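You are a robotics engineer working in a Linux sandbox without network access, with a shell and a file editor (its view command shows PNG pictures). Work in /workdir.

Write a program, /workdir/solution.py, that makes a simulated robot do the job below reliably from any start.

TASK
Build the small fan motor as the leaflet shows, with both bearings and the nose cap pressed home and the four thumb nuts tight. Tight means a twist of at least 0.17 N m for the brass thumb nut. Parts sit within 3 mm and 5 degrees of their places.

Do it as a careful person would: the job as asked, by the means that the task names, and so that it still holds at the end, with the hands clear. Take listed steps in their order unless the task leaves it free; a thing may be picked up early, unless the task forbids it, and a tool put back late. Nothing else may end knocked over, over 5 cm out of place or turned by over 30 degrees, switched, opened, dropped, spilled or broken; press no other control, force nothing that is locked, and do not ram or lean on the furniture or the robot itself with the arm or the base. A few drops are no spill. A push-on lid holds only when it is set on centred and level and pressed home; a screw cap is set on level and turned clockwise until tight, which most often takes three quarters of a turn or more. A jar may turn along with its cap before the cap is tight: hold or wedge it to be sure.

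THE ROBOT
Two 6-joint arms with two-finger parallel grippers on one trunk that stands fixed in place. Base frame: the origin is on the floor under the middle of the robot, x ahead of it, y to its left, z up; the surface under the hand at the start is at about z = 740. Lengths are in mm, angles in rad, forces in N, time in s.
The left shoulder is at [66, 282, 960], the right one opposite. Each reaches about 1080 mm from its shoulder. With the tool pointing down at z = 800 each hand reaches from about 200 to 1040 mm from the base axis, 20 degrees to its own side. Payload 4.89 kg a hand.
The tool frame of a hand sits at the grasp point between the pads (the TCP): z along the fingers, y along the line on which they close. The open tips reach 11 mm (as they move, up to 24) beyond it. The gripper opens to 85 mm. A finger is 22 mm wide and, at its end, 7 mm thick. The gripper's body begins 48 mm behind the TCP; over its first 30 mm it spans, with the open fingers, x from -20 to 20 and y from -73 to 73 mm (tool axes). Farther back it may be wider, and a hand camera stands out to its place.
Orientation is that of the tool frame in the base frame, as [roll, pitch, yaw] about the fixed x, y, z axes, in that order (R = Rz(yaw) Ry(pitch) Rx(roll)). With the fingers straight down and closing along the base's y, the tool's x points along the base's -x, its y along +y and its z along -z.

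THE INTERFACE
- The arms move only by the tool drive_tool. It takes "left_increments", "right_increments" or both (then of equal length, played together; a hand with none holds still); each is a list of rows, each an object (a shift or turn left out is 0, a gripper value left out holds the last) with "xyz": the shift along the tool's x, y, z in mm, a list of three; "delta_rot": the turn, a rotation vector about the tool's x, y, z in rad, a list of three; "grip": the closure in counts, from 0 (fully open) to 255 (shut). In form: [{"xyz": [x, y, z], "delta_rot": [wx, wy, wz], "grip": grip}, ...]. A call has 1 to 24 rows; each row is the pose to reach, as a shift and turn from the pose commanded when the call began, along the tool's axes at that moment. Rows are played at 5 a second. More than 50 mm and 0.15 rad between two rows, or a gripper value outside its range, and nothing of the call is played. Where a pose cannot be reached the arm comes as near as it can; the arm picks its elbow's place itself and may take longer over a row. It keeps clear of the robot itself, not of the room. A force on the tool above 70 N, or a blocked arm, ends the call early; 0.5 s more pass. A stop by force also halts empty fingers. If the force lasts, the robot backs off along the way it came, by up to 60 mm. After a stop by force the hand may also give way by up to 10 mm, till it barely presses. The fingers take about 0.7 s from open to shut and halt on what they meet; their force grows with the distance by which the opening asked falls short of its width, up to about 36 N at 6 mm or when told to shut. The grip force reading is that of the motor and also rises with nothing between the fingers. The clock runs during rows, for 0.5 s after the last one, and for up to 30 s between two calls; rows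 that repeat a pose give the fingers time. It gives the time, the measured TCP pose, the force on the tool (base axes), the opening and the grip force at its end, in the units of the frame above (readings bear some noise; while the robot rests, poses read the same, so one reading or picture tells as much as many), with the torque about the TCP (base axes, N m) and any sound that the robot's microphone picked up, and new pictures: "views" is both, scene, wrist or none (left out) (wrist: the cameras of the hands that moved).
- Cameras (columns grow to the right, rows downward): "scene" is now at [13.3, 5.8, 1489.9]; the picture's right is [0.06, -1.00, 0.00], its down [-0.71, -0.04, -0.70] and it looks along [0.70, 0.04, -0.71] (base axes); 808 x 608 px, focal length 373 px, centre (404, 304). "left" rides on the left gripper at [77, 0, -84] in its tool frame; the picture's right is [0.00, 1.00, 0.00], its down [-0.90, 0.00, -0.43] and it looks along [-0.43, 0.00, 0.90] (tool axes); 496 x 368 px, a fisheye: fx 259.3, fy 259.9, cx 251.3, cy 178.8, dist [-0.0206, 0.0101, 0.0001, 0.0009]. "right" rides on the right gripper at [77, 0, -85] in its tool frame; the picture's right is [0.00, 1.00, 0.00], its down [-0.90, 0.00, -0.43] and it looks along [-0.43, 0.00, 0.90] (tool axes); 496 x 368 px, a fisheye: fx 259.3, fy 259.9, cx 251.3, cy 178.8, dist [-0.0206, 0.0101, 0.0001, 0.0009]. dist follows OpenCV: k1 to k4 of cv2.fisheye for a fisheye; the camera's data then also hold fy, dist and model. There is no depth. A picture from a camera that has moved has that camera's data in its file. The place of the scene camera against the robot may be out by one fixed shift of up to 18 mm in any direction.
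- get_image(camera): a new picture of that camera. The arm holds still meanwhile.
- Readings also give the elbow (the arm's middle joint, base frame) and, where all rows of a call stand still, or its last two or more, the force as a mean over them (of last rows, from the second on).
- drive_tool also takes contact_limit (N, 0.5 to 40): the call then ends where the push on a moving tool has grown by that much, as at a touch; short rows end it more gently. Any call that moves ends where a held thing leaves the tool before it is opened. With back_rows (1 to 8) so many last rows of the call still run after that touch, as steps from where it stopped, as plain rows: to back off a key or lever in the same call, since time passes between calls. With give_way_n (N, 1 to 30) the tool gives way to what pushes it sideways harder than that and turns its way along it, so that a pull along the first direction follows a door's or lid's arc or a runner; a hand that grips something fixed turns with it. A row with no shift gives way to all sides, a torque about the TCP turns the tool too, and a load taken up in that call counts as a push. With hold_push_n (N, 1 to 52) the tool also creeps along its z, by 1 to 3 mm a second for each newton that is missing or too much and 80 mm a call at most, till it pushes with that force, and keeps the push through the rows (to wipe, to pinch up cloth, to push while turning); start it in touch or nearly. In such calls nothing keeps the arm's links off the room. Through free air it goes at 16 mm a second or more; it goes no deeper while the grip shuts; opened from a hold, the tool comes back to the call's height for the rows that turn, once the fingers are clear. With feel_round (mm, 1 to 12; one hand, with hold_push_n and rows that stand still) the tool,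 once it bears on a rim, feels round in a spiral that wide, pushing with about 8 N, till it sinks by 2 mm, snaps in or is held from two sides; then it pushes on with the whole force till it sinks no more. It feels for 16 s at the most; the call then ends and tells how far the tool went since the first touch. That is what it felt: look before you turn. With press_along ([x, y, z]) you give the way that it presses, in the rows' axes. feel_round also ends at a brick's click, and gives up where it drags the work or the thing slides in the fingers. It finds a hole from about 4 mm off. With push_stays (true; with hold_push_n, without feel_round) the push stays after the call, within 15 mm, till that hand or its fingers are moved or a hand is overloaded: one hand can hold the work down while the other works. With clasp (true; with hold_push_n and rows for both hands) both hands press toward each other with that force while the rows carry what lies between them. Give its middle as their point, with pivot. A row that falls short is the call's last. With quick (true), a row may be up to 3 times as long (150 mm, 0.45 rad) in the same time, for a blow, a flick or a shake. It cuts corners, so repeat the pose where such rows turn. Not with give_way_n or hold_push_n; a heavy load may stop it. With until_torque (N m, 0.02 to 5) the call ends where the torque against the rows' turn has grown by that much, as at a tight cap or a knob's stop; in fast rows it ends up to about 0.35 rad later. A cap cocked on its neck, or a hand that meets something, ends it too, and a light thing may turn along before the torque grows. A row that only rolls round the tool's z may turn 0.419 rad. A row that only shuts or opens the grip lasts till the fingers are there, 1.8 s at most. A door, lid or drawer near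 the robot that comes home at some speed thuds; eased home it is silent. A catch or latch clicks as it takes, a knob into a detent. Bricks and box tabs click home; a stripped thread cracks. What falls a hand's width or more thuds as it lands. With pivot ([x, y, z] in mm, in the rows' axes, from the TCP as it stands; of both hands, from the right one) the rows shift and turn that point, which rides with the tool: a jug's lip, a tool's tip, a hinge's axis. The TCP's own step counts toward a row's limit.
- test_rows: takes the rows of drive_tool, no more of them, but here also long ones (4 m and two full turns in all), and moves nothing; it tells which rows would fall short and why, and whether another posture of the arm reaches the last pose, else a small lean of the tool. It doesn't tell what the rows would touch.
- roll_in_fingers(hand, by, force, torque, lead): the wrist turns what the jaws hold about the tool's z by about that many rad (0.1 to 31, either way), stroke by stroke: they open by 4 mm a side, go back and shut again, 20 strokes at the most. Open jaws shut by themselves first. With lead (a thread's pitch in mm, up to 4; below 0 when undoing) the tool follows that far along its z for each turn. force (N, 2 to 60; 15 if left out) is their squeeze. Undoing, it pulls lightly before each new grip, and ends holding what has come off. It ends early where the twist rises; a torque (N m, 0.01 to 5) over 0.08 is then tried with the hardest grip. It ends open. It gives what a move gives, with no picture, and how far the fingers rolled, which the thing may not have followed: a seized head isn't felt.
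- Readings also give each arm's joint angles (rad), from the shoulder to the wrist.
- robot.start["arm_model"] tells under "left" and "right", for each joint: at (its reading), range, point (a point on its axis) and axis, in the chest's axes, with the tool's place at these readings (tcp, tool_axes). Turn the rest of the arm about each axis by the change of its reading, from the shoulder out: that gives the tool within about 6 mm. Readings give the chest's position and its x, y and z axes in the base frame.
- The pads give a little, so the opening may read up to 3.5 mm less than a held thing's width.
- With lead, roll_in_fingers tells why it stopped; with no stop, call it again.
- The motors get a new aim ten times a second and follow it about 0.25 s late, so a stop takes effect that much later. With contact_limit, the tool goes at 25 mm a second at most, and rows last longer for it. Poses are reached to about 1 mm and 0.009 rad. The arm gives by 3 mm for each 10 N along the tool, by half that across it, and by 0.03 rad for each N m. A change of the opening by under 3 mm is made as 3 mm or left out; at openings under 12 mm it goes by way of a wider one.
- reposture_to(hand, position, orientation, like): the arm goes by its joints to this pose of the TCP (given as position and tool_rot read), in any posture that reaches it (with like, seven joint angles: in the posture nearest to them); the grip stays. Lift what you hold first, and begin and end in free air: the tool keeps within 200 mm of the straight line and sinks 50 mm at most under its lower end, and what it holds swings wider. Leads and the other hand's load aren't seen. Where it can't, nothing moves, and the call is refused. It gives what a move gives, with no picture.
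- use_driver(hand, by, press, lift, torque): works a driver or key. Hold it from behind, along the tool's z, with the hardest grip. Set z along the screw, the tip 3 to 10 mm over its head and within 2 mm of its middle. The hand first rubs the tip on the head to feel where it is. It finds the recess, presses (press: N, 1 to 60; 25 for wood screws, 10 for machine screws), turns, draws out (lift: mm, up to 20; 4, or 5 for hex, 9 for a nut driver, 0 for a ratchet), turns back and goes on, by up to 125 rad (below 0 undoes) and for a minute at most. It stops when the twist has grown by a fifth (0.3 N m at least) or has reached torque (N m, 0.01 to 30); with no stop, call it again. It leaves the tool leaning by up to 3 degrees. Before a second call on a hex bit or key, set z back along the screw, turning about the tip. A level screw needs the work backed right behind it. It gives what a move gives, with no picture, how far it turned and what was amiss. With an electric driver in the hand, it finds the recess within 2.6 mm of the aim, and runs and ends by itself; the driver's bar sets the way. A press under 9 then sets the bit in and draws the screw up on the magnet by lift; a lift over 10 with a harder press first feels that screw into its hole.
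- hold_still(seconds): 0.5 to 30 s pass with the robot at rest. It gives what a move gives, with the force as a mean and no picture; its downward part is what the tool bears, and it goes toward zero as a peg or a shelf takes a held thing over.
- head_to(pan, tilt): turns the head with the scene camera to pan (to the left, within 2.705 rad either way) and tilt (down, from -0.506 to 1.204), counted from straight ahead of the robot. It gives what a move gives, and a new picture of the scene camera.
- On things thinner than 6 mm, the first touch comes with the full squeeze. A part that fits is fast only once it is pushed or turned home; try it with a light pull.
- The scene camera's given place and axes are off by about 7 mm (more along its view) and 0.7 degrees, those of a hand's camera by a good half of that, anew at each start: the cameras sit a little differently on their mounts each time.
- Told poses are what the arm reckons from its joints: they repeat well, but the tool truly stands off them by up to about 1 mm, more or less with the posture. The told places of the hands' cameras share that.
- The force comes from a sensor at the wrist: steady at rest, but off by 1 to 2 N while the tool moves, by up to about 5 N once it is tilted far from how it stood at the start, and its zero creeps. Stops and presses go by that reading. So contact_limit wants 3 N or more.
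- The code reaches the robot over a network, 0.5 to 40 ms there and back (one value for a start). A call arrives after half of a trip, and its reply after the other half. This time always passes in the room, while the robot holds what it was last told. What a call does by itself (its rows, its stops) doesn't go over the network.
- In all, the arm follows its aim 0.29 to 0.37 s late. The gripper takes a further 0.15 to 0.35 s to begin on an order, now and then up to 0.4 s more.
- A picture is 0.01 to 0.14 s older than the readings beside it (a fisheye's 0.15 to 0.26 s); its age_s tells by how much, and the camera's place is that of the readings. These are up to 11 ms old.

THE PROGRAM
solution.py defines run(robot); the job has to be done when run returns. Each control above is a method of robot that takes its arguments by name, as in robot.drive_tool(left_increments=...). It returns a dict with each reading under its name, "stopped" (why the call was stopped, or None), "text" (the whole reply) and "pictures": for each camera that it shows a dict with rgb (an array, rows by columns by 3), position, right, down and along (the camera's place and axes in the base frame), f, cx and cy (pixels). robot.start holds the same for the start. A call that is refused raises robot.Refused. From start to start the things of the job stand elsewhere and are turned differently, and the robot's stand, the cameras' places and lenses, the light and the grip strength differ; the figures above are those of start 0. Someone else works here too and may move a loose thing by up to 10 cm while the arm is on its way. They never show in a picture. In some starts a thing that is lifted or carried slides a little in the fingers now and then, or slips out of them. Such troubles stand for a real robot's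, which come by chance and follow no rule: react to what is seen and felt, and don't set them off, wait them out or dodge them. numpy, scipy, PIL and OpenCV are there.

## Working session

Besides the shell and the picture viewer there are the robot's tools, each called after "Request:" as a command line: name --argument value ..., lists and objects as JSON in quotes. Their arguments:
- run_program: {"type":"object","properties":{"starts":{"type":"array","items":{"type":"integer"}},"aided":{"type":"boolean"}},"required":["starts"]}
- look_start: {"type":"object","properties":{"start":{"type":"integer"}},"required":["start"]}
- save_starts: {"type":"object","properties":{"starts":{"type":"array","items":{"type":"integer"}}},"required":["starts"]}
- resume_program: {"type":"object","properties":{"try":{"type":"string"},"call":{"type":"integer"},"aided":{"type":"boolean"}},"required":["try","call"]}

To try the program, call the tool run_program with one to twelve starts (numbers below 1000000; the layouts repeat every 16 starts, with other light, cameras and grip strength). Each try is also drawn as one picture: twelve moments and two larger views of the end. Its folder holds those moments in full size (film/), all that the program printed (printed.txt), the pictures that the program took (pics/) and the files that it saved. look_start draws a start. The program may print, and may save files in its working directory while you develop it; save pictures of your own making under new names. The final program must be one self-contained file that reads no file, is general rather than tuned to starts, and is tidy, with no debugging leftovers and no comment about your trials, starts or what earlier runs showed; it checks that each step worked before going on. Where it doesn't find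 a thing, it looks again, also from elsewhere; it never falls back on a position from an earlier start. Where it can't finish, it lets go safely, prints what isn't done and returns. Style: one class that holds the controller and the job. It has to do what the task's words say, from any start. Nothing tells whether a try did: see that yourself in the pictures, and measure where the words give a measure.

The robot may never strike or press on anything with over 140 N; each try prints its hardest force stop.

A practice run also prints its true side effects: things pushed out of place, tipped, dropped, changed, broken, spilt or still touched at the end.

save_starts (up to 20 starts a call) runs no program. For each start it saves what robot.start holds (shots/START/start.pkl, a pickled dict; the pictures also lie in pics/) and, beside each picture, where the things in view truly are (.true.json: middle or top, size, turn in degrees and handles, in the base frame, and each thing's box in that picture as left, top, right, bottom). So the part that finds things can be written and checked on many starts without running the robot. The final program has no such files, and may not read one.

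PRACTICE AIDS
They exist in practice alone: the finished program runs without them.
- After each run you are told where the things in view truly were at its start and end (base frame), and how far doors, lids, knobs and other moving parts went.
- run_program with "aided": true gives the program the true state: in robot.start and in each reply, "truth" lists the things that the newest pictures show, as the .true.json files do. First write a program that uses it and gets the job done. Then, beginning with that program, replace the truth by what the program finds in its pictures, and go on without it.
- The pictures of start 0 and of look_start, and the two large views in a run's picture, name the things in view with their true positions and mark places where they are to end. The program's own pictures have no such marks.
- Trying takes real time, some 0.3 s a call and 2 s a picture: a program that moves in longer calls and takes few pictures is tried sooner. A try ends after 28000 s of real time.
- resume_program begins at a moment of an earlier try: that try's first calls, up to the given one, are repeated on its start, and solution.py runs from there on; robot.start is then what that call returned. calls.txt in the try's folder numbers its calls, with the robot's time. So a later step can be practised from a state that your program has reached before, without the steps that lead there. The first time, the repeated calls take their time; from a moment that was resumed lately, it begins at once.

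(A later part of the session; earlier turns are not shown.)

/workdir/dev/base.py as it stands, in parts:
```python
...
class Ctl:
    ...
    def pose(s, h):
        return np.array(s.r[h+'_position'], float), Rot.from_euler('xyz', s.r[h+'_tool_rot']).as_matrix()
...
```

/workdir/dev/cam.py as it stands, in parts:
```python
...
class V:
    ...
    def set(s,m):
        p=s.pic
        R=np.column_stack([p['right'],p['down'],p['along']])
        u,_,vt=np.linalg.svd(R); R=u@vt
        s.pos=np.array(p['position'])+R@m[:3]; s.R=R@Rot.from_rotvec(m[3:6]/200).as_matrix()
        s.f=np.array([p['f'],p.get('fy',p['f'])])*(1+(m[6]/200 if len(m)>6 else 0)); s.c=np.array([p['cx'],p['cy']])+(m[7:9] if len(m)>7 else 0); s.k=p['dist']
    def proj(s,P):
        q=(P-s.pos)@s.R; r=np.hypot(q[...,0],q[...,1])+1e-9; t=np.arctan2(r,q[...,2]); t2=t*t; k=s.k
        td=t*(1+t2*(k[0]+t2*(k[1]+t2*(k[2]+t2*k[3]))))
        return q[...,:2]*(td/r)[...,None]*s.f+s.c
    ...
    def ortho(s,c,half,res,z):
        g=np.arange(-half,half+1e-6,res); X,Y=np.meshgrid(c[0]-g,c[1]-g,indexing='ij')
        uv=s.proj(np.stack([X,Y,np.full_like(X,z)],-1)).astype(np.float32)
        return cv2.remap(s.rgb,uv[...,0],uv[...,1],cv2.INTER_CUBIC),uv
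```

```bash
cd /workdir; cat > dev/basefit.py <<'E'
import sys; sys.path.insert(0,'dev')
from cam import *
def samp(im,uv):
    uv=uv.astype(np.float32); return cv2.remap(im,uv[...,0],uv[...,1],cv2.INTER_CUBIC)
def rz(a): return Rot.from_rotvec([0,0,a]).as_matrix()
def model(g,pose,v,sel=None):
    half,zt,ro,ri,zr=g[:5]
    P=[];T=[];S=[]
    R=rz(pose[2]); c=np.array([pose[0],pose[1],0])
    for k in range(4):
        Q=R@rz(k*np.pi/2); n=Q[:,0]; t=Q[:,1]
        facing=(v.pos0-c)@n>60
        s=np.linspace(-52,52,27)
        P.append(c+n*half+s[:,None]*t+[0,0,752 if facing else zt]); T.append(np.tile(n,(27,1))); S+= [-1]*27
    a=np.arange(36)*np.pi/18; n=np.c_[np.cos(a),np.sin(a),0*a]
    P.append(c+n*ro+[0,0,zr]);T.append(n);S+=[1]*36
    P.append(c+n*ri+[0,0,zr]);T.append(n);S+=[-1]*36
    return np.vstack(P),np.vstack(T),np.array(S)
def fit(pics,b,free=True):
    vs=[V(p) for p in pics]
    for v in vs:
        v.pos0=v.pos.copy(); f=cv2.GaussianBlur(v.rgb.astype(np.float32),(0,0),0.7)
        v.g=(f[...,1]-f[...,0])
    g0=np.array([60,762,19,15.5,768.]); x=np.r_[b[0],b[1],0,np.zeros(6),g0]
    for it,rng in enumerate((16,12,6,4,3,2.5,2.5)):
        obs=[]
        for v in vs:
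            v.set(x[3:9]); P,N,S=model(x[9:],x[:3],v); uv=v.proj(P); t=v.proj(P+np.cross([0,0,1],N)*0.1)-uv
            n=np.c_[t[:,1],-t[:,0]]; n/=np.linalg.norm(n,axis=1)[:,None]; n*=np.sign(((v.proj(P+N*0.1)-uv)*n).sum(1))[:,None]
            s=np.arange(-rng,rng+.01,0.5); pr=samp(v.g,uv[:,None]+s[None,:,None]*n[:,None])
            d=np.gradient(pr,axis=1)*S[:,None]; k=np.clip(d[:,1:-1].argmax(1)+1,1,len(s)-2); i=np.arange(len(k))
            a,m,c=d[i,k-1],d[i,k],d[i,k+1]; off=s[k]+0.5*np.clip(0.5*(a-c)/np.minimum(a-2*m+c,-1e-6),-1,1)
            w=np.clip(m/5,0,1)*(uv>5).all(1)*(uv<[490,362]).all(1)
            if it<3: w[108:]=0
            obs.append((uv+off[:,None]*n,n,w))
        def res(x):
            r=[]
            for v,(q,n,w) in zip(vs,obs):
                v.set(x[3:9]); r.append(((v.proj(model(x[9:],x[:3],v)[0])-q)*n).sum(1)*w)
            return np.r_[np.concatenate(r),x[3:9]*0.05,(x[9:]-g0)*(0.02 if it>2 and free else 30)]
        o=least_squares(res,x,loss='cauchy',f_scale=max(rng/8,0.4)); x=o.x
    return x,np.sqrt(np.median(o.fun**2))*1.48,vs,obs,o
if __name__=='__main__':
  for s in (3,5,7,0):
    d=pickle.load(open(f'runs/004_start{s}/data.pkl','rb'))
    for h in ('left','right'):
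        pics=[l['pics'][h] for l in d['log'] if h in l['pics'] and l['tag'] in('cal',)]
        x,e,vs,obs,o=fit(pics,d['b']); print(s,h,x.round(2),e.round(2))
        # stud tips: sweep height
        if h=='left':
            rows=[]
            for z in (838,842,846,850,854,858):
                rows.append(np.mean([v.ortho(x[:2],48,0.2,z)[0].astype(float) for v in vs],0))
            cv2.imwrite('m0.png',np.vstack([np.hstack(rows[:3]),np.hstack(rows[3:])])[...,::-1])
E
time python3 dev/basefit.py
```

```text
3 left [ 6.6005e+02  2.9470e+01 -1.0000e-02  1.0800e+00 -2.8100e+00  1.5780e+01
 -5.0000e-01 -2.4300e+00  2.5700e+00  5.9940e+01  7.4903e+02  1.9150e+01
  1.5150e+01  7.6239e+02] 0.27
3 right [ 6.5941e+02  3.0060e+01 -0.0000e+00 -3.9000e+00 -9.0000e-01  3.4300e+00
  6.2000e-01  1.8000e-01  1.1700e+00  5.9690e+01  7.5248e+02  1.9160e+01
  1.5030e+01  7.6597e+02] 0.21
5 left [ 6.6938e+02 -1.1969e+02 -3.0000e-02  3.6900e+00  7.0000e-02 -1.2900e+00
  1.7800e+00 -4.2500e+00  4.0600e+00  6.0000e+01  7.6115e+02  1.5670e+01
  2.0650e+01  7.6067e+02] 0.13
5 right [ 6.6956e+02 -1.2097e+02 -0.0000e+00  2.7700e+00  1.5400e+00  1.4000e-01
 -2.1000e-01 -4.0000e-01  2.3000e-01  5.9260e+01  7.6360e+02  1.5550e+01
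  1.9750e+01  7.6145e+02] 0.11
7 left [ 7.1049e+02 -6.9400e+01 -1.0000e-02  3.5000e-01 -5.0500e+00  7.8400e+00
  1.4800e+00 -3.0000e-02  2.5200e+00  5.9820e+01  7.5571e+02  1.9110e+01
  1.5280e+01  7.6906e+02] 0.19
7 right [ 7.1133e+02 -7.0630e+01 -0.0000e+00  1.1700e+00 -4.0800e+00  1.3500e+00
 -6.3000e-01 -2.5000e-01  2.4200e+00  5.9650e+01  7.5851e+02  1.9120e+01
  1.5170e+01  7.7168e+02] 0.2
0 left [ 8.1046e+02  3.0070e+01  0.0000e+00  7.0300e+00 -2.3000e+00  6.3800e+00
 -2.0000e-01 -1.0400e+00  2.0700e+00  5.9760e+01  7.5242e+02  1.9180e+01
  1.5060e+01  7.6549e+02] 0.26
0 right [ 8.0920e+02  2.9500e+01 -1.0000e-02 -9.2000e-01  5.8000e-01  1.5420e+01
 -6.9000e-01 -4.9000e-01  1.1900e+00  5.9610e+01  7.5796e+02  1.9150e+01
  1.5070e+01  7.7054e+02] 0.26[ WARN:0@2.203] global loadsave.cpp:1063 imwrite_ Unsupported depth image for selected encoder is fallbacked to CV_8U.

real	0m12.382s
user	0m21.593s
sys	0m0.313s
```

View /workdir/m0.png

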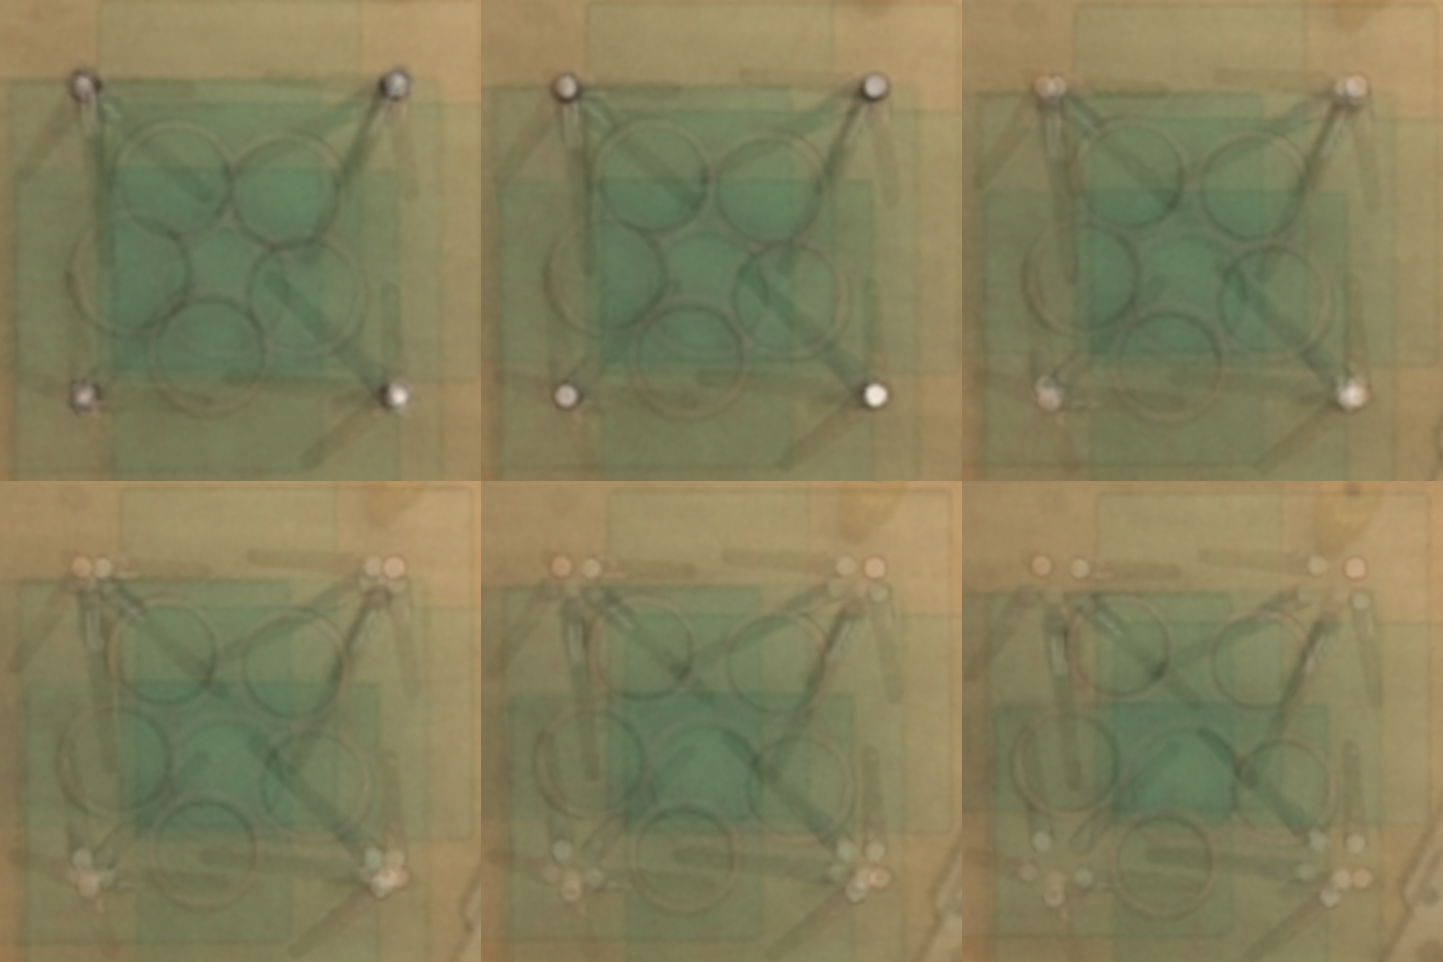

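```bash
cd /workdir; mkdir -p src; cat > src/a_head.py <<'E'
"""Builds the small fan motor of the leaflet with two arms and their hand cameras."""
import itertools
from types import SimpleNamespace

import cv2
import numpy as np
from scipy.optimize import least_squares
from scipy.spatial.transform import Rotation

HANDS = ("left", "right")
SIDE = {"left": 1.0, "right": -1.0}
UP = np.array([0.0, 0.0, 1.0])
TOOL_DOWN = np.diag([-1.0, 1.0, -1.0])
CAMERA_IN_TOOL = np.array([77.0, 0.0, -84.5])
TABLE_Z, BOARD_Z = 740.0, 752.0


def turn(vector):
    return Rotation.from_rotvec(vector).as_matrix()


def rotvec(matrix):
    return Rotation.from_matrix(matrix).as_rotvec()


def unit(v):
    return v / (np.linalg.norm(v, axis=-1, keepdims=True) + 1e-12)


def wrap(angle, period=2 * np.pi):
    return (angle + period / 2) % period - period / 2


def tool_axes(yaw, lean=0.0):
    """Fingers down, turned by yaw; a positive lean points them away from the camera's side."""
    return turn(UP * yaw) @ turn([0.0, -lean, 0.0]) @ TOOL_DOWN


def yaw_of(axes):
    return np.arctan2(-axes[0, 1], axes[1, 1])


def chain(model, joints):
    """Tool position and axes at these joint angles, with each joint's axis and point."""
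    axis, point = np.array(model["axis"]), np.array(model["point"])
    turns = turn(axis * (joints - model["at"])[:, None])
    axes, shift = np.eye(3), np.zeros(3)
    for i in range(len(joints)):
        own = point[i] - turns[i] @ point[i]
        axis[i], point[i] = axes @ axis[i], axes @ point[i] + shift
        shift, axes = shift + axes @ own, axes @ turns[i]
    return axes @ model["tcp"] + shift, axes @ np.transpose(model["tool_axes"]), axis, point


def solve_joints(model, position, axes):
    """Joint angles for a tool pose (chest frame) in the starting posture, or None."""
    joints = np.array(model["at"])
    for _ in range(25):
        at, now, axis, point = chain(model, joints)
        error = np.r_[(position - at) / 300, rotvec(axes @ now.T)]
        if np.abs(error).max() < 1e-3:
            joints[-1] = wrap(joints[-1])
            return joints
        jacobian = np.hstack([np.cross(axis, at - point) / 300, axis]).T
        step = jacobian.T @ np.linalg.solve(jacobian @ jacobian.T + 1e-4 * np.eye(6), error)
        joints = joints + step * min(1.0, 0.6 / np.abs(step).max())
        joints[3] = max(joints[3], 0.1)
    return None
E
cat > dev/ctl.py <<'E'
import pickle,time
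class Ctl:
    def __init__(self, robot):
        self.robot = robot; self.state = robot.start; self.model = robot.start['arm_model']
        self.chest = np.array(robot.start['chest position']); self.log=[]; self.truth={}
    def pose(self, hand):
        return np.array(self.state[hand+'_position']), Rotation.from_euler('xyz', self.state[hand+'_tool_rot']).as_matrix()
    def reachable(self, hand, p, R):
        q = solve_joints(self.model[hand], np.asarray(p)-self.chest, R)
        if q is None: return False
        lo,hi = np.transpose(self.model[hand]['range'])
        return q[3]>0.3 and abs(q[5]-np.pi/2)<1.25 and (np.delete((q>lo+0.12)&(q<hi-0.12),2)).all()
    def path(self, hand, goals, step=45):
        p0,R0 = self.pose(hand); out=[]
        for p,R in goals:
            p=np.asarray(p,float)
            y0,y1 = yaw_of(R0), yaw_of(R)
            t0,t1 = rotvec(turn(-UP*y0)@R0@TOOL_DOWN), rotvec(turn(-UP*y1)@R@TOOL_DOWN)
            n = int(max(1,np.ceil(np.linalg.norm(p-p0)/step), np.ceil((abs(y1-y0)+np.linalg.norm(t1-t0))/0.14)))
            for s in np.arange(1,n+1)/n:
                out.append((p0+(p-p0)*s, turn(UP*(y0+(y1-y0)*s))@turn(t0+(t1-t0)*s)@TOOL_DOWN))
            p0,R0=p,R
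        return out
    def play(self, paths, grip=None, hold=0, views=None, **kw):
        n = max(map(len,paths.values()))+hold
        paths = {h:v+[v[-1]]*(n-len(v)) for h,v in paths.items()}
        calls=-(-n//24); size=-(-n//calls)
        for i in range(0,n,size):
            a={}
            for h,v in paths.items():
                p0,R0=self.pose(h)
                a[h+'_increments']=[dict(xyz=(R0.T@(p-p0)).tolist(),delta_rot=rotvec(R0.T@R).tolist(),**({} if grip is None else dict(grip=grip))) for p,R in v[i:i+size]]
            if views and i+size>=n: a['views']=views
            self.state=self.robot.drive_tool(**a,**kw)
            for t in self.state.get('truth',[]): self.truth[(t['name'],tuple(t['centre']))]=t
            if self.state['stopped']: break
        return self.state
    def move(self, hand, *goals, step=45, **kw):
        return self.play({hand:self.path(hand,goals,step)},**kw)
    def rec(self,tag,**kw):
        r=self.state
        self.log.append(dict(tag=tag,pics=r['pictures'],r={k:v for k,v in r.items() if k not in('pictures','arm_model')},**kw))
    def err(self,hand,p,R):
        q,Q=self.pose(hand); return np.r_[q-p,rotvec(Q@R.T)*1000].round(1)
def scene_base(pic):
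    im = cv2.GaussianBlur(pic['rgb'].astype(np.float32),(0,0),1.0)+4
    g = np.log(im[...,1]/np.maximum(im[...,0],im[...,2]))
    m = cv2.morphologyEx((g>0.12).astype(np.uint8),cv2.MORPH_CLOSE,np.ones((5,5)))
    n,lab,st,ce = cv2.connectedComponentsWithStats(m)
    k = 1+np.argmax(st[1:,4]); u,v = ce[k]
    r = pic['along']+pic['right']*(u-pic['cx'])/pic['f']+pic['down']*(v-pic['cy'])/pic['f']
    return pic['position']+r*(760-pic['position'][2])/r[2]
E
cat > dev/e4.py <<'E'
def run(robot):
    t0=time.time()
    c = Ctl(robot); c.rec('start')
    park={h:([480,SIDE[h]*480,1000],tool_axes(0)) for h in HANDS}
    c.play({h:c.path(h,[park[h]]) for h in HANDS},views='scene'); c.rec('scene')
    b = scene_base(c.state['pictures']['scene'])
    def pull(h,p,R):
        p=np.array(p,float); d=unit(np.array([60,SIDE[h]*420,p[2]])-p)
        for _ in range(40):
            if c.reachable(h,p,R): return p
            p=p+d*8
    for h in HANDS:
        for yaw,z,off in ((-2.2,915,10),(-1.1,925,10),(0,980,30),(0,910,0),(1.1,925,10),(2.2,915,10)):
            R=tool_axes(yaw); p=pull(h,np.array([b[0],b[1],z])-R@np.array([20+off,0,0]),R)
            c.move(h,(p,R),hold=2,views='wrist'); c.rec('cal')
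            if yaw==0 and z==910:
                out=[c.err(h,p,R)]
                for k in range(3): c.move(h,(p,R)); out.append(c.err(h,p,R))
                print(h,*out)
        c.move(h,([b[0]-100,b[1]+SIDE[h]*400,950],tool_axes(0)))
    def campose(h,cam,leans=(-0.15,0,0.15,0.3,0.45,0.6),yaw=0):
        for lean in leans:
            R=tool_axes(yaw,lean); p=np.array(cam)-R@CAMERA_IN_TOOL
            if c.reachable(h,p,R): return p,R
        return pull(h,p,R),R
    for i,dx in enumerate((-160,-50,50)):
        for dy in (420,260,100)[::1 if i%2==0 else -1]:
            g={'left':campose('left',[b[0]+dx,b[1]+dy,1000]),'right':campose('right',[b[0]+dx,b[1]+dy-520,1000])}
            c.play({h:c.path(h,[g[h]]) for h in HANDS},hold=2,views='wrist'); c.rec('survey')
            for h in HANDS:
                if np.abs(c.err(h,*g[h])).max()>5: print('short',h,g[h][0],c.err(h,*g[h]))
    c.play({h:c.path(h,[park[h]]) for h in HANDS})
    things=list(c.truth.values())
    print(len(things),sorted(set(t['name'] for t in things)))
    rot=[t for t in things if 'rotor' in t['name']][0]['centre']
    for h in HANDS:
        mine=sorted([t for t in things if (t['centre'][1]>b[1]-10)==(h=='left')],key=lambda t:np.arctan2(t['centre'][0]-b[0],abs(t['centre'][1]-b[1])-250))
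        for t in mine:
            x=np.array(t['centre']); goals=[]
            for dx,dy in ((-5,45),(-5,-45),(-77,0)):
                for z in (895,935,990):
                    p,R=campose(h,[x[0]+dx,x[1]+dy,z],leans=(0,0.15,0.3,0.45,0.6))
                    def near(o,r): return any(np.hypot(*(q[:2]-o[:2]))<r for q in (p,p+R@CAMERA_IN_TOOL))
                    if z==990 or not (near(np.array(rot),125) or near(b,150) or (z<930 and (x[0]>b[0]+150))): break
                goals.append((p,R))
            ztop=max(g[0][2] for g in goals)
            for i,(p,R) in enumerate(goals):
                q=c.pose(h)[0]; zs=max(915,q[2],p[2]) if i==0 else max(q[2],p[2])
                up=pull(h,[p[0],p[1],zs],R)
                c.move(h,(pull(h,[q[0],q[1],zs],c.pose(h)[1]),c.pose(h)[1]),(up,R),(p,R),hold=2,views='wrist'); c.rec('close',thing=t)
                if np.abs(c.err(h,p,R)).max()>5: print('short',h,p,c.err(h,p,R))
        q=c.pose(h)[0]; c.move(h,(pull(h,[q[0],q[1],920],c.pose(h)[1]),c.pose(h)[1]),park[h])
    o=[]
    for g in (30,60,100,140,180,200,220,235,255,0):
        c.move('left',park['left'],grip=g); o.append((g,c.state['left_opening'],c.state['left_finger_force']))
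    print(o)
    pickle.dump(dict(b=b,log=c.log,things=things),open('data.pkl','wb'))
    print(b.round(),'wall',time.time()-t0)
E
cat src/a_head.py dev/ctl.py dev/e4.py > solution.py; python3 - <<'E'
import pickle,time,types
exec(open('solution.py').read())
c=Ctl(types.SimpleNamespace(start=pickle.load(open('shots/0/start.pkl','rb'))))
t=time.time()
for h in HANDS:
  for yaw in (-2.2,0,2.2):
    print(h,yaw,[max([x for x in range(500,1000,10) if c.reachable(h,[x,y,800],tool_axes(yaw))] or [0]) for y in (-400,-200,0,200,400)])
print((time.time()-t)/1500)
E
```

```text
left -2.2 [0, 730, 870, 940, 970]
left 0 [0, 730, 870, 940, 970]
left 2.2 [0, 730, 870, 940, 970]
right -2.2 [970, 940, 870, 730, 0]
right 0 [970, 940, 870, 730, 0]
right 2.2 [970, 940, 870, 730, 0]
0.0022578652699788413
```

Request:
run_program --starts '[16,19,21,23,24,25,26,27,28,29,30,31]' --aided true

```text
start 16: the program ran to its end; ended at 210 s after 91 calls; force stops 0; side effects: none; picture: runs/005_start16/film.png
truly, at the start (base frame, mm): short spacer middle [685.0, 375.0, 763.0], turned 110.0 degrees; long spacer middle [770.0, -263.0, 766.0], turned -95.0 degrees; short spacer middle [775.0, 340.0, 763.0], turned -101.0 degrees; long spacer middle [636.0, -61.0, 754.0], turned -161.0 degrees; short spacer middle [722.0, 298.0, 763.0], turned 58.0 degrees; long spacer middle [863.0, -393.0, 754.0], turned -70.0 degrees; short spacer middle [882.0, 413.0, 763.0], turned -95.0 degrees; long spacer middle [765.0, -375.0, 754.0], turned -124.0 degrees; wound stator middle [646.0, 217.0, 770.0], turned 175.0 degrees; cage rotor middle [826.0, 155.0, 815.0], turned 89.0 degrees; motor front plate middle [731.0, -126.0, 761.0], turned -117.0 degrees; shaft collar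 middle [799.0, 405.0, 759.0], turned 139.0 degrees; blue fan middle [889.0, -166.0, 763.0], turned -170.0 degrees; sealed bearing middle [640.0, 337.0, 754.0], turned -144.0 degrees; sealed bearing middle [721.0, 417.0, 756.0], turned 45.0 degrees; brass thumb nut middle [934.0, -33.0, 764.0], turned 13.0 degrees
truly, at the end (base frame, mm): short spacer middle [685.0, 375.0, 763.0], turned 110.0 degrees; long spacer middle [770.0, -263.0, 766.0], turned -95.0 degrees; short spacer middle [775.0, 340.0, 763.0], turned -101.0 degrees; long spacer middle [636.0, -61.0, 754.0], turned -161.0 degrees; short spacer middle [722.0, 298.0, 763.0], turned 58.0 degrees; long spacer middle [863.0, -393.0, 754.0], turned -70.0 degrees; short spacer middle [882.0, 413.0, 763.0], turned -95.0 degrees; long spacer middle [765.0, -375.0, 754.0], turned -124.0 degrees; wound stator middle [646.0, 217.0, 770.0], turned 175.0 degrees; cage rotor middle [826.0, 155.0, 815.0], turned 89.0 degrees; motor front plate middle [731.0, -126.0, 761.0], turned -117.0 degrees; shaft collar middle [799.0, 405.0, 759.0], turned 139.0 degrees; blue fan middle [889.0, -166.0, 763.0], turned -170.0 degrees; sealed bearing middle [640.0, 337.0, 754.0], turned -144.0 degrees; sealed bearing middle [721.0, 417.0, 756.0], turned 45.0 degrees; brass thumb nut middle [934.0, -33.0, 764.0], turned 13.0 degrees
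left [-0.   0.  -0.2 -1.6  4.   0.4] [ 0.1  0.  -0.2 -1.6  4.   0.4] [ 0.4  0.2  0.6 -1.6 -5.  -0.6] [-0.8  0.2 -0.3  5.6  2.  -0.4]
right [-0.2  0.1  0.4  0.6  5.   3.6] [-0.1 -0.2 -0.6  0.6  5.   3.6] [-0.2 -0.2  0.   0.4 -4.  -5.6] [-0.4  0.8  0.3  0.4 -4.  -5.6]
short left [709.55689723 458.45104164 904.94210771] [ 0.1  0.2 -0.1 -0.4  2.  -6.5]
short right [ 819.55689723 -221.54895836  904.94210771] [-0.4 -0.1  0.5 -0.4 -0.   5.7]
short left [819.55689723 458.45104164 904.94210771] [ 0.4  0.3 -0.3 -1.6  2.  -8.4]
16 ['blue fan', 'brass thumb nut', 'cage rotor', 'long spacer', 'motor front plate', 'sealed bearing', 'shaft collar', 'short spacer', 'wound stator']
short left [718.  262.  810.5] [ 0.2  2.9 -1.4 -0.4  4.   5.6]
short left [646.  217.  810.5] [-0.3  0.4  0.2  1.6 -3.   5.6]
short left [712.  382.  810.5] [-0.2  0.3  0.4  5.6  2.   5.6]
short left [757.  420.  810.5] [-0.8  0.4 -0.2  5.6  0.   5.6]
short left [757.  330.  810.5] [-0.1  0.   0.5 -5.6  0.  -1.6]
short left [685.  375.  810.5] [ 0.2  0.5 -0.2  5.6 -2.  -1.6]
short left [721.  417.  810.5] [ 0.5 -0.6  0.3 -1.6  2.   6.6]
short left [871.  360.  810.5] [ 0.4  0.1 -0.3  3.6  7.   6.6]
short left [954.  368.  810.5] [ 0.1 -0.2  0.3 -7.6 -2.  -1.6]
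short left [898.  110.  905.5] [0.  0.4 0.5 1.6 2.  6.6]
short right [803.  -81.  905.5] [-0.9  0.5 -0.1  1.6  2.   5.6]
short right [636.  -61.  810.5] [ 0.  -0.3  0.2  1.6  5.   6.6]
short right [ 837.  -330.   810.5] [-0.1 -0.5  0.   5.6 -0.  -8.6]
short right [ 972.7628952  -211.          822.95558011] [ 0.7 -0.4  0.5 -5.5 -4.  -2.4]
short right [1025.15615729  -83.27061047  868.73661099] [ 0.  -0.  -0.8  5.5  3.  -1.9]
[(30, 75.2, 0.0), (60, 65.2, 0.1), (100, 52.4, 0.0), (140, 38.3, 0.0), (180, 25.2, 0.0), (200, 18.4, 0.1), (220, 11.2, 0.1), (235, 6.8, 0.0), (255, 0.0, 29.4), (0, 85.1, 0.1)]
[806.  38. 760.] wall 296.3479814529419

start 19: the program ran to its end; ended at 211 s after 94 calls; force stops 0; side effects: none; picture: runs/005_start19/film.png
truly, at the start (base frame, mm): short spacer middle [804.0, 356.0, 763.0], turned 166.0 degrees; long spacer middle [508.0, -247.0, 766.0], turned 167.0 degrees; short spacer middle [712.0, 401.0, 763.0], turned -118.0 degrees; long spacer middle [623.0, -231.0, 766.0], turned 29.0 degrees; short spacer middle [814.0, 408.0, 751.0], turned 162.0 degrees; long spacer middle [789.0, -356.0, 766.0], turned 35.0 degrees; short spacer middle [544.0, 431.0, 751.0], turned 140.0 degrees; long spacer middle [677.0, -388.0, 754.0], turned -164.0 degrees; wound stator middle [517.0, 2.0, 770.0], turned 38.0 degrees; cage rotor middle [763.0, 137.0, 815.0], turned -146.0 degrees; motor front plate middle [505.0, -122.0, 761.0], turned -2.0 degrees; shaft collar middle [780.0, 437.0, 749.0], turned 2.0 degrees; blue fan middle [720.0, -139.0, 763.0], turned -90.0 degrees; sealed bearing middle [484.0, 283.0, 751.0], turned 164.0 degrees; sealed bearing middle [711.0, 341.0, 756.0], turned 16.0 degrees; brass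 thumb nut middle [616.0, -187.0, 764.0], turned -107.0 degrees
truly, at the end (base frame, mm): short spacer middle [804.0, 356.0, 763.0], turned 166.0 degrees; long spacer middle [508.0, -247.0, 766.0], turned 167.0 degrees; short spacer middle [712.0, 401.0, 763.0], turned -118.0 degrees; long spacer middle [623.0, -231.0, 766.0], turned 29.0 degrees; short spacer middle [814.0, 408.0, 751.0], turned 162.0 degrees; long spacer middle [789.0, -356.0, 766.0], turned 35.0 degrees; short spacer middle [641.0, 454.0, 751.0], turned 141.0 degrees; long spacer middle [677.0, -388.0, 754.0], turned -164.0 degrees; wound stator middle [517.0, 2.0, 770.0], turned 38.0 degrees; cage rotor middle [763.0, 137.0, 815.0], turned -146.0 degrees; motor front plate middle [505.0, -122.0, 761.0], turned -2.0 degrees; shaft collar middle [780.0, 437.0, 749.0], turned 2.0 degrees; blue fan middle [720.0, -139.0, 763.0], turned -90.0 degrees; sealed bearing middle [484.0, 283.0, 751.0], turned 164.0 degrees; sealed bearing middle [711.0, 341.0, 756.0], turned 16.0 degrees; brass thumb nut middle [616.0, -187.0, 764.0], turned -107.0 degrees
left [-0.3 -0.2 -0.1 -1.6 -0.   1.6] [-0.2 -0.1 -0.2 -1.6 -0.   1.6] [-0.2 -0.2 -0.1 -1.6 -0.   1.6] [-0.2 -0.2 -0.1 -1.6 -0.   1.6]
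right [-1.  -0.4  0.   1.6 -2.  -2.6] [-0.   0.3 -0.5 -6.6 -2.   6.6] [ 0.1  0.3 -0.5  1.6  7.  -1.6] [ 0.2 -0.9  1.   1.6 -2.  -1.6]
short left [549.61049259 114.6262345  904.94210771] [-1.3  0.3  0.7 -3.6 -1.  -5.1]
short right [ 549.61049259 -405.3737655   904.94210771] [-0.5 -0.2  0.1  0.6 -2.  -5.7]
short left [659.61049259 114.6262345  904.94210771] [ 0.6  0.5  0.6 -3.6 -1.  -5.1]
short left [659.61049259 274.6262345  904.94210771] [-1.3 -0.4  0.5  5.5 -2.   4.8]
short right [759.61049259 -85.3737655  904.94210771] [ 0.1 -0.6 -0.3 -5.5 -3.  -5.8]
17 ['blue fan', 'brass thumb nut', 'cage rotor', 'long spacer', 'motor front plate', 'sealed bearing', 'shaft collar', 'short spacer', 'wound stator']
short left [556.  238.  810.5] [ 0.3 -0.3 -0.3  7.6  0.   5.6]
short left [616.  476.  810.5] [-0.6  0.  -0.4  0.6  0.   5.6]
short left [852.  392.  810.5] [ 0.6 -0.2  0.3 -0.6 -2.   5.6]
short left [783.  296.  810.5] [0.3 0.  0.  0.4 3.  5.6]
short left [876.  311.  850.5] [-0.2  0.  -0.1  6.6 -4.  -6.6]
short left [763.  137.  905.5] [ 0.2  0.4  0.7 -1.6  5.  -5.6]
short right [ 688.  -142.   810.5] [-0.6 -0.8 -1.   1.6  4.  -8.6]
short right [ 695.  -276.   810.5] [-0.1  0.5 -0.5  3.6 -7.  -0.6]
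short right [ 623.  -231.   810.5] [-0.2 -0.3  0.3 -5.6  1.   0.6]
short right [ 580.  -292.   810.5] [-0.1  0.5  0.7 -5.6 -5.  -0.6]
short right [ 749.  -433.   810.5] [ 0.3  0.  -0.5 -5.6 -2.   1.6]
short right [ 720.  -139.   810.5] [ 0.  -0.5  0.3  5.6 -2.   0.6]
[(30, 75.2, 0.1), (60, 65.1, 0.1), (100, 52.4, 0.0), (140, 38.5, 0.0), (180, 25.3, 0.0), (200, 18.5, 0.1), (220, 11.2, 0.0), (235, 6.8, 0.1), (255, 0.0, 34.8), (0, 85.1, 0.0)]
[646.  15. 760.] wall 300.185893535614

start 21: the program ran to its end; ended at 216 s after 97 calls; force stops 0; side effects: none; picture: runs/005_start21/film.png
truly, at the start (base frame, mm): short spacer middle [571.0, 256.0, 763.0], turned -120.0 degrees; long spacer middle [675.0, -383.0, 766.0], turned 110.0 degrees; short spacer middle [646.0, 285.0, 746.0], turned -8.0 degrees; long spacer middle [524.0, -295.0, 746.0], turned 90.0 degrees; short spacer middle [853.0, 218.0, 763.0], turned 149.0 degrees; long spacer middle [726.0, -508.0, 766.0], turned 4.0 degrees; short spacer middle [821.0, 194.0, 763.0], turned -107.0 degrees; long spacer middle [735.0, -454.0, 766.0], turned -142.0 degrees; wound stator middle [603.0, 36.0, 770.0], turned 93.0 degrees; cage rotor middle [813.0, -149.0, 815.0], turned 171.0 degrees; motor front plate middle [631.0, -308.0, 761.0], turned -79.0 degrees; shaft collar middle [710.0, 262.0, 759.0], turned -81.0 degrees; blue fan middle [770.0, -289.0, 763.0], turned -90.0 degrees; sealed bearing middle [842.0, 107.0, 756.0], turned 15.0 degrees; sealed bearing middle [705.0, 189.0, 756.0], turned -68.0 degrees; brass thumb nut middle [551.0, -415.0, 764.0], turned 154.0 degrees
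truly, at the end (base frame, mm): short spacer middle [571.0, 256.0, 763.0], turned -120.0 degrees; long spacer middle [675.0, -383.0, 766.0], turned 110.0 degrees; short spacer middle [646.0, 285.0, 746.0], turned -8.0 degrees; long spacer middle [524.0, -295.0, 746.0], turned 90.0 degrees; short spacer middle [853.0, 218.0, 763.0], turned 149.0 degrees; long spacer middle [726.0, -508.0, 766.0], turned 4.0 degrees; short spacer middle [821.0, 194.0, 763.0], turned -107.0 degrees; long spacer middle [735.0, -454.0, 766.0], turned -142.0 degrees; wound stator middle [603.0, 36.0, 770.0], turned 93.0 degrees; cage rotor middle [813.0, -149.0, 815.0], turned 171.0 degrees; motor front plate middle [631.0, -308.0, 761.0], turned -79.0 degrees; shaft collar middle [710.0, 262.0, 759.0], turned -81.0 degrees; blue fan middle [770.0, -289.0, 763.0], turned -90.0 degrees; sealed bearing middle [842.0, 107.0, 756.0], turned 15.0 degrees; sealed bearing middle [705.0, 189.0, 756.0], turned -68.0 degrees; brass thumb nut middle [551.0, -415.0, 764.0], turned 154.0 degrees
4.94210771] [ -0.2   0.6  -1.4 -10.5  -2.   -2. ]
short right [ 585.96551576 -375.06551757  904.94210771] [-0.1 -0.1 -0.6  5.5  5.   7.7]
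short left [585.96551576 -15.06551757 904.94210771] [-1.   0.4  0.3 -3.6  0.  -6.1]
short right [ 695.96551576 -535.06551757  904.94210771] [ 0.1 -0.6 -0.3 -1.6  2.  -8.4]
short left [695.96551576 144.93448243 904.94210771] [ 0.1  0.1  1.1  6.5 -2.   2.6]
short left [695.96551576 304.93448243 904.94210771] [ 0.2  0.1 -0.8  1.6  7.   1.3]
short right [ 695.96551576 -215.06551757  904.94210771] [-0.3  0.5  0.1  3.6 -2.   8.1]
short left [795.96551576 304.93448243 904.94210771] [-0.1 -0.7  0.6 -0.4 -5.  -6.5]
short right [ 795.96551576 -375.06551757  904.94210771] [ 0.1  0.1  0.6 -5.5  0.  -2.8]
18 ['blue fan', 'brass thumb nut', 'cage rotor', 'long spacer', 'motor front plate', 'sealed bearing', 'shaft collar', 'short spacer', 'wound stator']
short left [603.   36.  810.5] [ 0.6 -0.2 -0.1  6.6 -2.   7.6]
short left [782.  307.  810.5] [ 0.1  0.5  0.5  7.6  2.  -0.4]
short left [710.  262.  810.5] [-0.8 -0.2 -0.1 -3.6 -5.   8.6]
short left [705.  189.  810.5] [ 0.3  0.2  0.5  7.6  2.  -1.6]
short left [853.  218.  850.5] [ 0.1 -0.3  1.   5.6  4.  -1.6]
short left [893.  239.  810.5] [ 0.4  0.  -0.8 -3.6 -0.   7.6]
short left [914.  152.  850.5] [ 0.   0.3 -0.7 -0.6 -0.   6.6]
short left [925.7628952   62.         862.95558011] [-0.6  0.  -0.6  8.5  2.  -0.3]
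short left [842.  107.  850.5] [ 0.3 -0.1 -0.1 -5.6  0.  -1.6]
short right [ 703.  -353.   810.5] [ 0.  -0.1 -0.6  5.6  2.  -0.6]
short right [ 596.  -250.   810.5] [-0.9  0.8 -0.5 -1.6 -2.   8.6]
short right [ 596.  -340.   810.5] [-0.4 -0.4  0.3  1.6 -2.  -8.6]
short right [ 623.  -370.   810.5] [ 0.4  0.1 -0.5 -5.6  4.   1.6]
short right [ 603.  -413.   810.5] [ 0.   0.3 -0.2  5.6  4.  -4.6]
short right [ 798.  -463.   810.5] [ 0.7  0.2 -0.4  5.6 -3.   0.6]
short right [ 807.  -409.   810.5] [ 0.2  0.  -0.5  5.6  2.  -0.6]
short right [ 879.  -440.   810.5] [-0.2  0.6  0.2  5.6 -3.   1.6]
short right [ 879.  -530.   810.5] [ 0.6 -0.3  0.3 -5.6 -2.   1.6]
short right [ 807.  -485.   810.5] [-0.4  0.4  0.8  5.6  1.  -0.6]
short right [ 885.  -104.   905.5] [-1.7  0.6  1.6 -1.6 -3.   6.6]
short right [ 885.  -194.   905.5] [ 0.5 -0.5 -0.4  5.6 -3.  -1.6]
[(30, 75.1, 0.1), (60, 65.3, 0.1), (100, 52.4, 0.1), (140, 38.4, 0.2), (180, 25.2, 0.0), (200, 18.4, 0.0), (220, 11.2, 0.0), (235, 6.8, 0.1), (255, 0.0, 29.3), (0, 85.3, 0.0)]
[ 682. -115.  760.] wall 313.2736876010895

start 23: the program ran to its end; ended at 208 s after 91 calls; force stops 0; side effects: none; picture: runs/005_start23/film.png
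truly, at the start (base frame, mm): short spacer middle [569.0, 233.0, 763.0], turned 53.0 degrees; long spacer middle [530.0, -292.0, 746.0], turned 90.0 degrees; short spacer middle [624.0, 363.0, 751.0], turned 98.0 degrees; long spacer middle [630.0, -379.0, 766.0], turned 93.0 degrees; short spacer middle [588.0, 358.0, 751.0], turned -26.0 degrees; long spacer middle [813.0, -481.0, 754.0], turned -115.0 degrees; short spacer middle [715.0, 363.0, 751.0], turned -20.0 degrees; long spacer middle [747.0, -502.0, 754.0], turned 66.0 degrees; wound stator middle [564.0, 26.0, 770.0], turned 177.0 degrees; cage rotor middle [713.0, 111.0, 815.0], turned -27.0 degrees; motor front plate middle [620.0, -230.0, 761.0], turned -90.0 degrees; shaft collar middle [753.0, 208.0, 759.0], turned 17.0 degrees; blue fan middle [770.0, -239.0, 763.0], turned -90.0 degrees; sealed bearing middle [564.0, 146.0, 756.0], turned -69.0 degrees; sealed bearing middle [659.0, 326.0, 753.0], turned -176.0 degrees; brass thumb nut middle [887.0, -222.0, 755.0], turned -27.0 degrees
truly, at the end (base frame, mm): short spacer middle [569.0, 233.0, 763.0], turned 53.0 degrees; long spacer middle [530.0, -292.0, 746.0], turned 90.0 degrees; short spacer middle [624.0, 363.0, 751.0], turned 98.0 degrees; long spacer middle [630.0, -379.0, 766.0], turned 93.0 degrees; short spacer middle [588.0, 358.0, 751.0], turned -26.0 degrees; long spacer middle [813.0, -481.0, 754.0], turned -115.0 degrees; short spacer middle [715.0, 363.0, 751.0], turned -20.0 degrees; long spacer middle [747.0, -502.0, 754.0], turned 66.0 degrees; wound stator middle [564.0, 26.0, 770.0], turned 177.0 degrees; cage rotor middle [713.0, 111.0, 815.0], turned -27.0 degrees; motor front plate middle [620.0, -230.0,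 761.0], turned -90.0 degrees; shaft collar middle [753.0, 208.0, 759.0], turned 17.0 degrees; blue fan middle [770.0, -239.0, 763.0], turned -90.0 degrees; sealed bearing middle [564.0, 146.0, 756.0], turned -69.0 degrees; sealed bearing middle [659.0, 326.0, 753.0], turned -176.0 degrees; brass thumb nut middle [894.0, -223.0, 752.0], turned -24.0 degrees
left [-0.7  0.6  0.1 -1.6  0.  -1.6] [ 0.4 -0.7 -0.4 -1.6  2.  -1.6] [ 0.4 -0.  -0.3  5.6  0.   5.6] [-0.1  0.2  1.  -3.6  0.  -3.6]
right [ 0.3 -0.9  0.6 -6.6 -0.   3.6] [ 0.5  0.1 -0.5  1.6 -1.   3.6] [-0.7  0.1 -0.5  2.6 -2.  -5.6] [ 0.4 -0.1  0.6  1.6 -1.   3.6]
short right [ 603.4847949  -166.65217278  904.94210771] [-0.5  0.1 -0.8 -1.6  6.  -3.3]
short right [ 603.4847949  -326.65217278  904.94210771] [ 0.8 -0.1  0.2 -4.5 -3.   6.3]
short left [603.4847949   33.34782722 904.94210771] [-0.3  0.4 -0.  -3.6 -2.  -5.1]
short right [ 713.4847949  -166.65217278  904.94210771] [-0.5  0.4  0.1 -1.6 -0.   5.8]
16 ['blue fan', 'brass thumb nut', 'cage rotor', 'long spacer', 'motor front plate', 'sealed bearing', 'shaft collar', 'short spacer', 'wound stator']
short left [636.  191.  905.5] [-1.4  0.8 -0.5 -1.6 -2.   6.6]
short left [641.  278.  810.5] [-0.3  0.   0.  -3.6 -3.   5.6]
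short left [731.  281.  810.5] [-0.2 -0.1 -0.2  0.4  7.  -5.6]
short left [787.  318.  810.5] [-0.8 -0.3 -0.1 -1.6 -2.  -5.6]
short left [825.  253.  810.5] [-0.2 -0.6 -0.2  1.6  2.  -5.6]
short left [785.   66.  905.5] [ 0.8 -0.6 -0.4  6.6  4.   5.6]
short right [ 630.  -379.   810.5] [ 0.   0.1 -0.9 -6.6 -5.  -0.6]
short right [ 747.  -502.   810.5] [-0.2  0.   0.7  1.6  8.  -0.4]
short right [ 980.53236713 -177.          877.02912258] [-0.1  0.4 -0.6 -6.3  2.  -0.3]
short right [ 770.  -239.   810.5] [ 0.1  0.5  0.7 -1.6  0.  -5.6]
[(30, 75.2, 0.0), (60, 65.1, 0.2), (100, 52.5, 0.0), (140, 38.4, 0.0), (180, 25.2, 0.1), (200, 18.5, 0.0), (220, 11.1, 0.0), (235, 6.3, 0.1), (255, 0.0, 21.6), (0, 85.3, 0.2)]
[700. -67. 760.] wall 303.87103366851807

start 24: the program ran to its end; ended at 211 s after 94 calls; force stops 0; side effects: none; picture: runs/005_start24/film.png
truly, at the start (base frame, mm): short spacer middle [548.0, 246.0, 763.0], turned 147.0 degrees; long spacer middle [589.0, -319.0, 766.0], turned 134.0 degrees; short spacer middle [540.0, 359.0, 763.0], turned -98.0 degrees; long spacer middle [622.0, -276.0, 766.0], turned 75.0 degrees; short spacer middle [530.0, 390.0, 751.0], turned -150.0 degrees; long spacer middle [705.0, -428.0, 754.0], turned 31.0 degrees; short spacer middle [793.0, 381.0, 746.0], turned 176.0 degrees; long spacer middle [627.0, -383.0, 766.0], turned 2.0 degrees; wound stator middle [514.0, -43.0, 770.0], turned 139.0 degrees; cage rotor middle [686.0, 118.0, 815.0], turned -91.0 degrees; motor front plate middle [556.0, -189.0, 761.0], turned -155.0 degrees; shaft collar middle [664.0, 267.0, 759.0], turned -92.0 degrees; blue fan middle [720.0, -189.0, 763.0], turned -90.0 degrees; sealed bearing middle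 [811.0, 60.0, 753.0], turned -101.0 degrees; sealed bearing middle [710.0, 450.0, 744.0], turned -115.0 degrees; brass thumb nut middle [706.0, -340.0, 764.0], turned -113.0 degrees
truly, at the end (base frame, mm): short spacer middle [548.0, 246.0, 763.0], turned 147.0 degrees; long spacer middle [589.0, -319.0, 766.0], turned 134.0 degrees; short spacer middle [540.0, 359.0, 763.0], turned -98.0 degrees; long spacer middle [622.0, -276.0, 766.0], turned 75.0 degrees; short spacer middle [530.0, 390.0, 751.0], turned -150.0 degrees; long spacer middle [705.0, -428.0, 754.0], turned 31.0 degrees; short spacer middle [793.0, 381.0, 746.0], turned 176.0 degrees; long spacer middle [627.0, -383.0, 766.0], turned 2.0 degrees; wound stator middle [514.0, -43.0, 770.0], turned 139.0 degrees; cage rotor middle [686.0, 118.0, 815.0], turned -91.0 degrees; motor front plate middle [556.0, -189.0, 761.0], turned -155.0 degrees; shaft collar middle [664.0, 267.0, 759.0], turned -92.0 degrees; blue fan middle [720.0, -189.0, 763.0], turned -90.0 degrees; sealed bearing middle [811.0, 60.0, 753.0], turned -101.0 degrees; sealed bearing middle [710.0, 450.0, 744.0], turned -115.0 degrees; brass thumb nut middle [706.0, -340.0, 764.0], turned -113.0 degrees
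left [ 0.4 -0.1  0.   1.6 -0.  -1.6] [ 0.4 -0.1  0.   1.6 -0.  -1.6] [-0.5 -0.   0.  -6.6  0.  -1.6] [ 0.4  0.1  0.   1.6 -0.  -2.6]
right [-0.3 -0.9  0.4  1.6  3.  -0.6] [ 0.   0.2 -0.6  1.6  3.  -0.6] [-0.2  0.2  0.  -7.6 -2.   6.6] [-0.2  0.1  0.2  3.6 -2.  -3.6]
short right [ 564.36269684 -439.27227648  904.94210771] [-0.7 -0.2 -0.5  1.6 -3.  -5.8]
short left [674.36269684  80.72772352 904.94210771] [-0.3  0.3  0.6 -0.4 -5.  -6.5]
short left [774.36269684 240.72772352 904.94210771] [-0.1  0.2  0.8 -5.5 -5.  -4.8]
short right [ 774.36269684 -279.27227648  904.94210771] [ 0.7 -0.5  0.2 -1.6 -2.   5.8]
short right [ 774.36269684 -439.27227648  904.94210771] [-0.3  0.3  0.4 -1.6  7.  -5.3]
17 ['blue fan', 'brass thumb nut', 'cage rotor', 'long spacer', 'motor front plate', 'sealed bearing', 'shaft collar', 'short spacer', 'wound stator']
short left [620.  291.  810.5] [-1.   0.7 -0.1  5.6  2.   1.6]
short left [620.  201.  905.5] [ 0.1  0.4  0.5 -5.6  2.  -3.6]
short left [612.  404.  810.5] [ 0.6 -0.2  0.1 -0.4  0.  -5.6]
short left [612.  314.  810.5] [ 1.  -0.3  0.  -1.6 -0.   5.6]
short left [540.  359.  810.5] [-0.3  0.5  0.   6.6 -0.  -3.6]
short left [602.  435.  810.5] [-0.2 -0.6 -0.3 -5.6 -1.   3.6]
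short left [602.  345.  810.5] [ 0.   0.1 -0.1  1.6 -2.  -5.6]
short left [664.  267.  810.5] [ 0.4  0.8  0.2  5.6 -2.   0.6]
short left [782.  405.  810.5] [-0.1 -0.2  0.6 -7.6 -2.  -0.6]
short left [894.7628952   15.         917.95558011] [-0.6  0.2  0.8 -5.5  0.  -1.4]
short left [758.  163.  905.5] [-0.2  0.4  0.6  6.6  2.   0.4]
short right [ 628.  -144.   905.5] [-0.3 -0.4  0.2  1.6  2.  -6.6]
short right [ 694.  -231.   810.5] [-0.1 -0.6 -0.3 -5.6 -0.   1.6]
short right [ 622.  -276.   810.5] [ 0.2  0.7  0.2 -0.6  3.  -6.6]
short right [ 627.  -383.   810.5] [ 0.2  0.6  0.4  0.6  3.  -5.6]
short right [ 705.  -428.   810.5] [ 0.4  0.1  0.4 -1.6  7.   1.6]
short right [ 778.  -295.   810.5] [ 0.6  0.   0.5  1.6 -5.  -6.6]
short right [ 792.  -144.   905.5] [ 0.7  0.5  0.7  4.6 -0.  -6.6]
[(30, 75.2, 0.0), (60, 65.3, 0.1), (100, 52.5, 0.1), (140, 38.3, 0.0), (180, 25.1, 0.1), (200, 18.5, 0.1), (220, 11.6, 0.0), (235, 6.9, 0.1), (255, 0.0, 26.5), (0, 85.1, 0.1)]
[661. -19. 760.] wall 310.2278187274933

start 25: the program ran to its end; ended at 213 s after 94 calls; force stops 0; side effects: none; picture: runs/005_start25/film.png
truly, at the start (base frame, mm): short spacer middle [685.0, 343.0, 763.0], turned 8.0 degrees; long spacer middle [634.0, -413.0, 754.0], turned -143.0 degrees; short spacer middle [873.0, 363.0, 763.0], turned 14.0 degrees; long spacer middle [782.0, -218.0, 766.0], turned 108.0 degrees; short spacer middle [962.0, 332.0, 751.0], turned 33.0 degrees; long spacer middle [819.0, -425.0, 754.0], turned -66.0 degrees; short spacer middle [815.0, 335.0, 763.0], turned 60.0 degrees; long spacer middle [674.0, -407.0, 766.0], turned 57.0 degrees; wound stator middle [715.0, 119.0, 770.0], turned -123.0 degrees; cage rotor middle [652.0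, -30.0, 815.0], turned 81.0 degrees; motor front plate middle [681.0, -234.0, 761.0], turned -89.0 degrees; shaft collar middle [692.0, 396.0, 747.0], turned -42.0 degrees; blue fan middle [865.0, -171.0, 763.0], turned 4.0 degrees; sealed bearing middle [962.0, 105.0, 752.0], turned -157.0 degrees; sealed bearing middle [831.0, 385.0, 744.0], turned 68.0 degrees; brass thumb nut middle [954.0, -253.0, 764.0], turned 110.0 degrees
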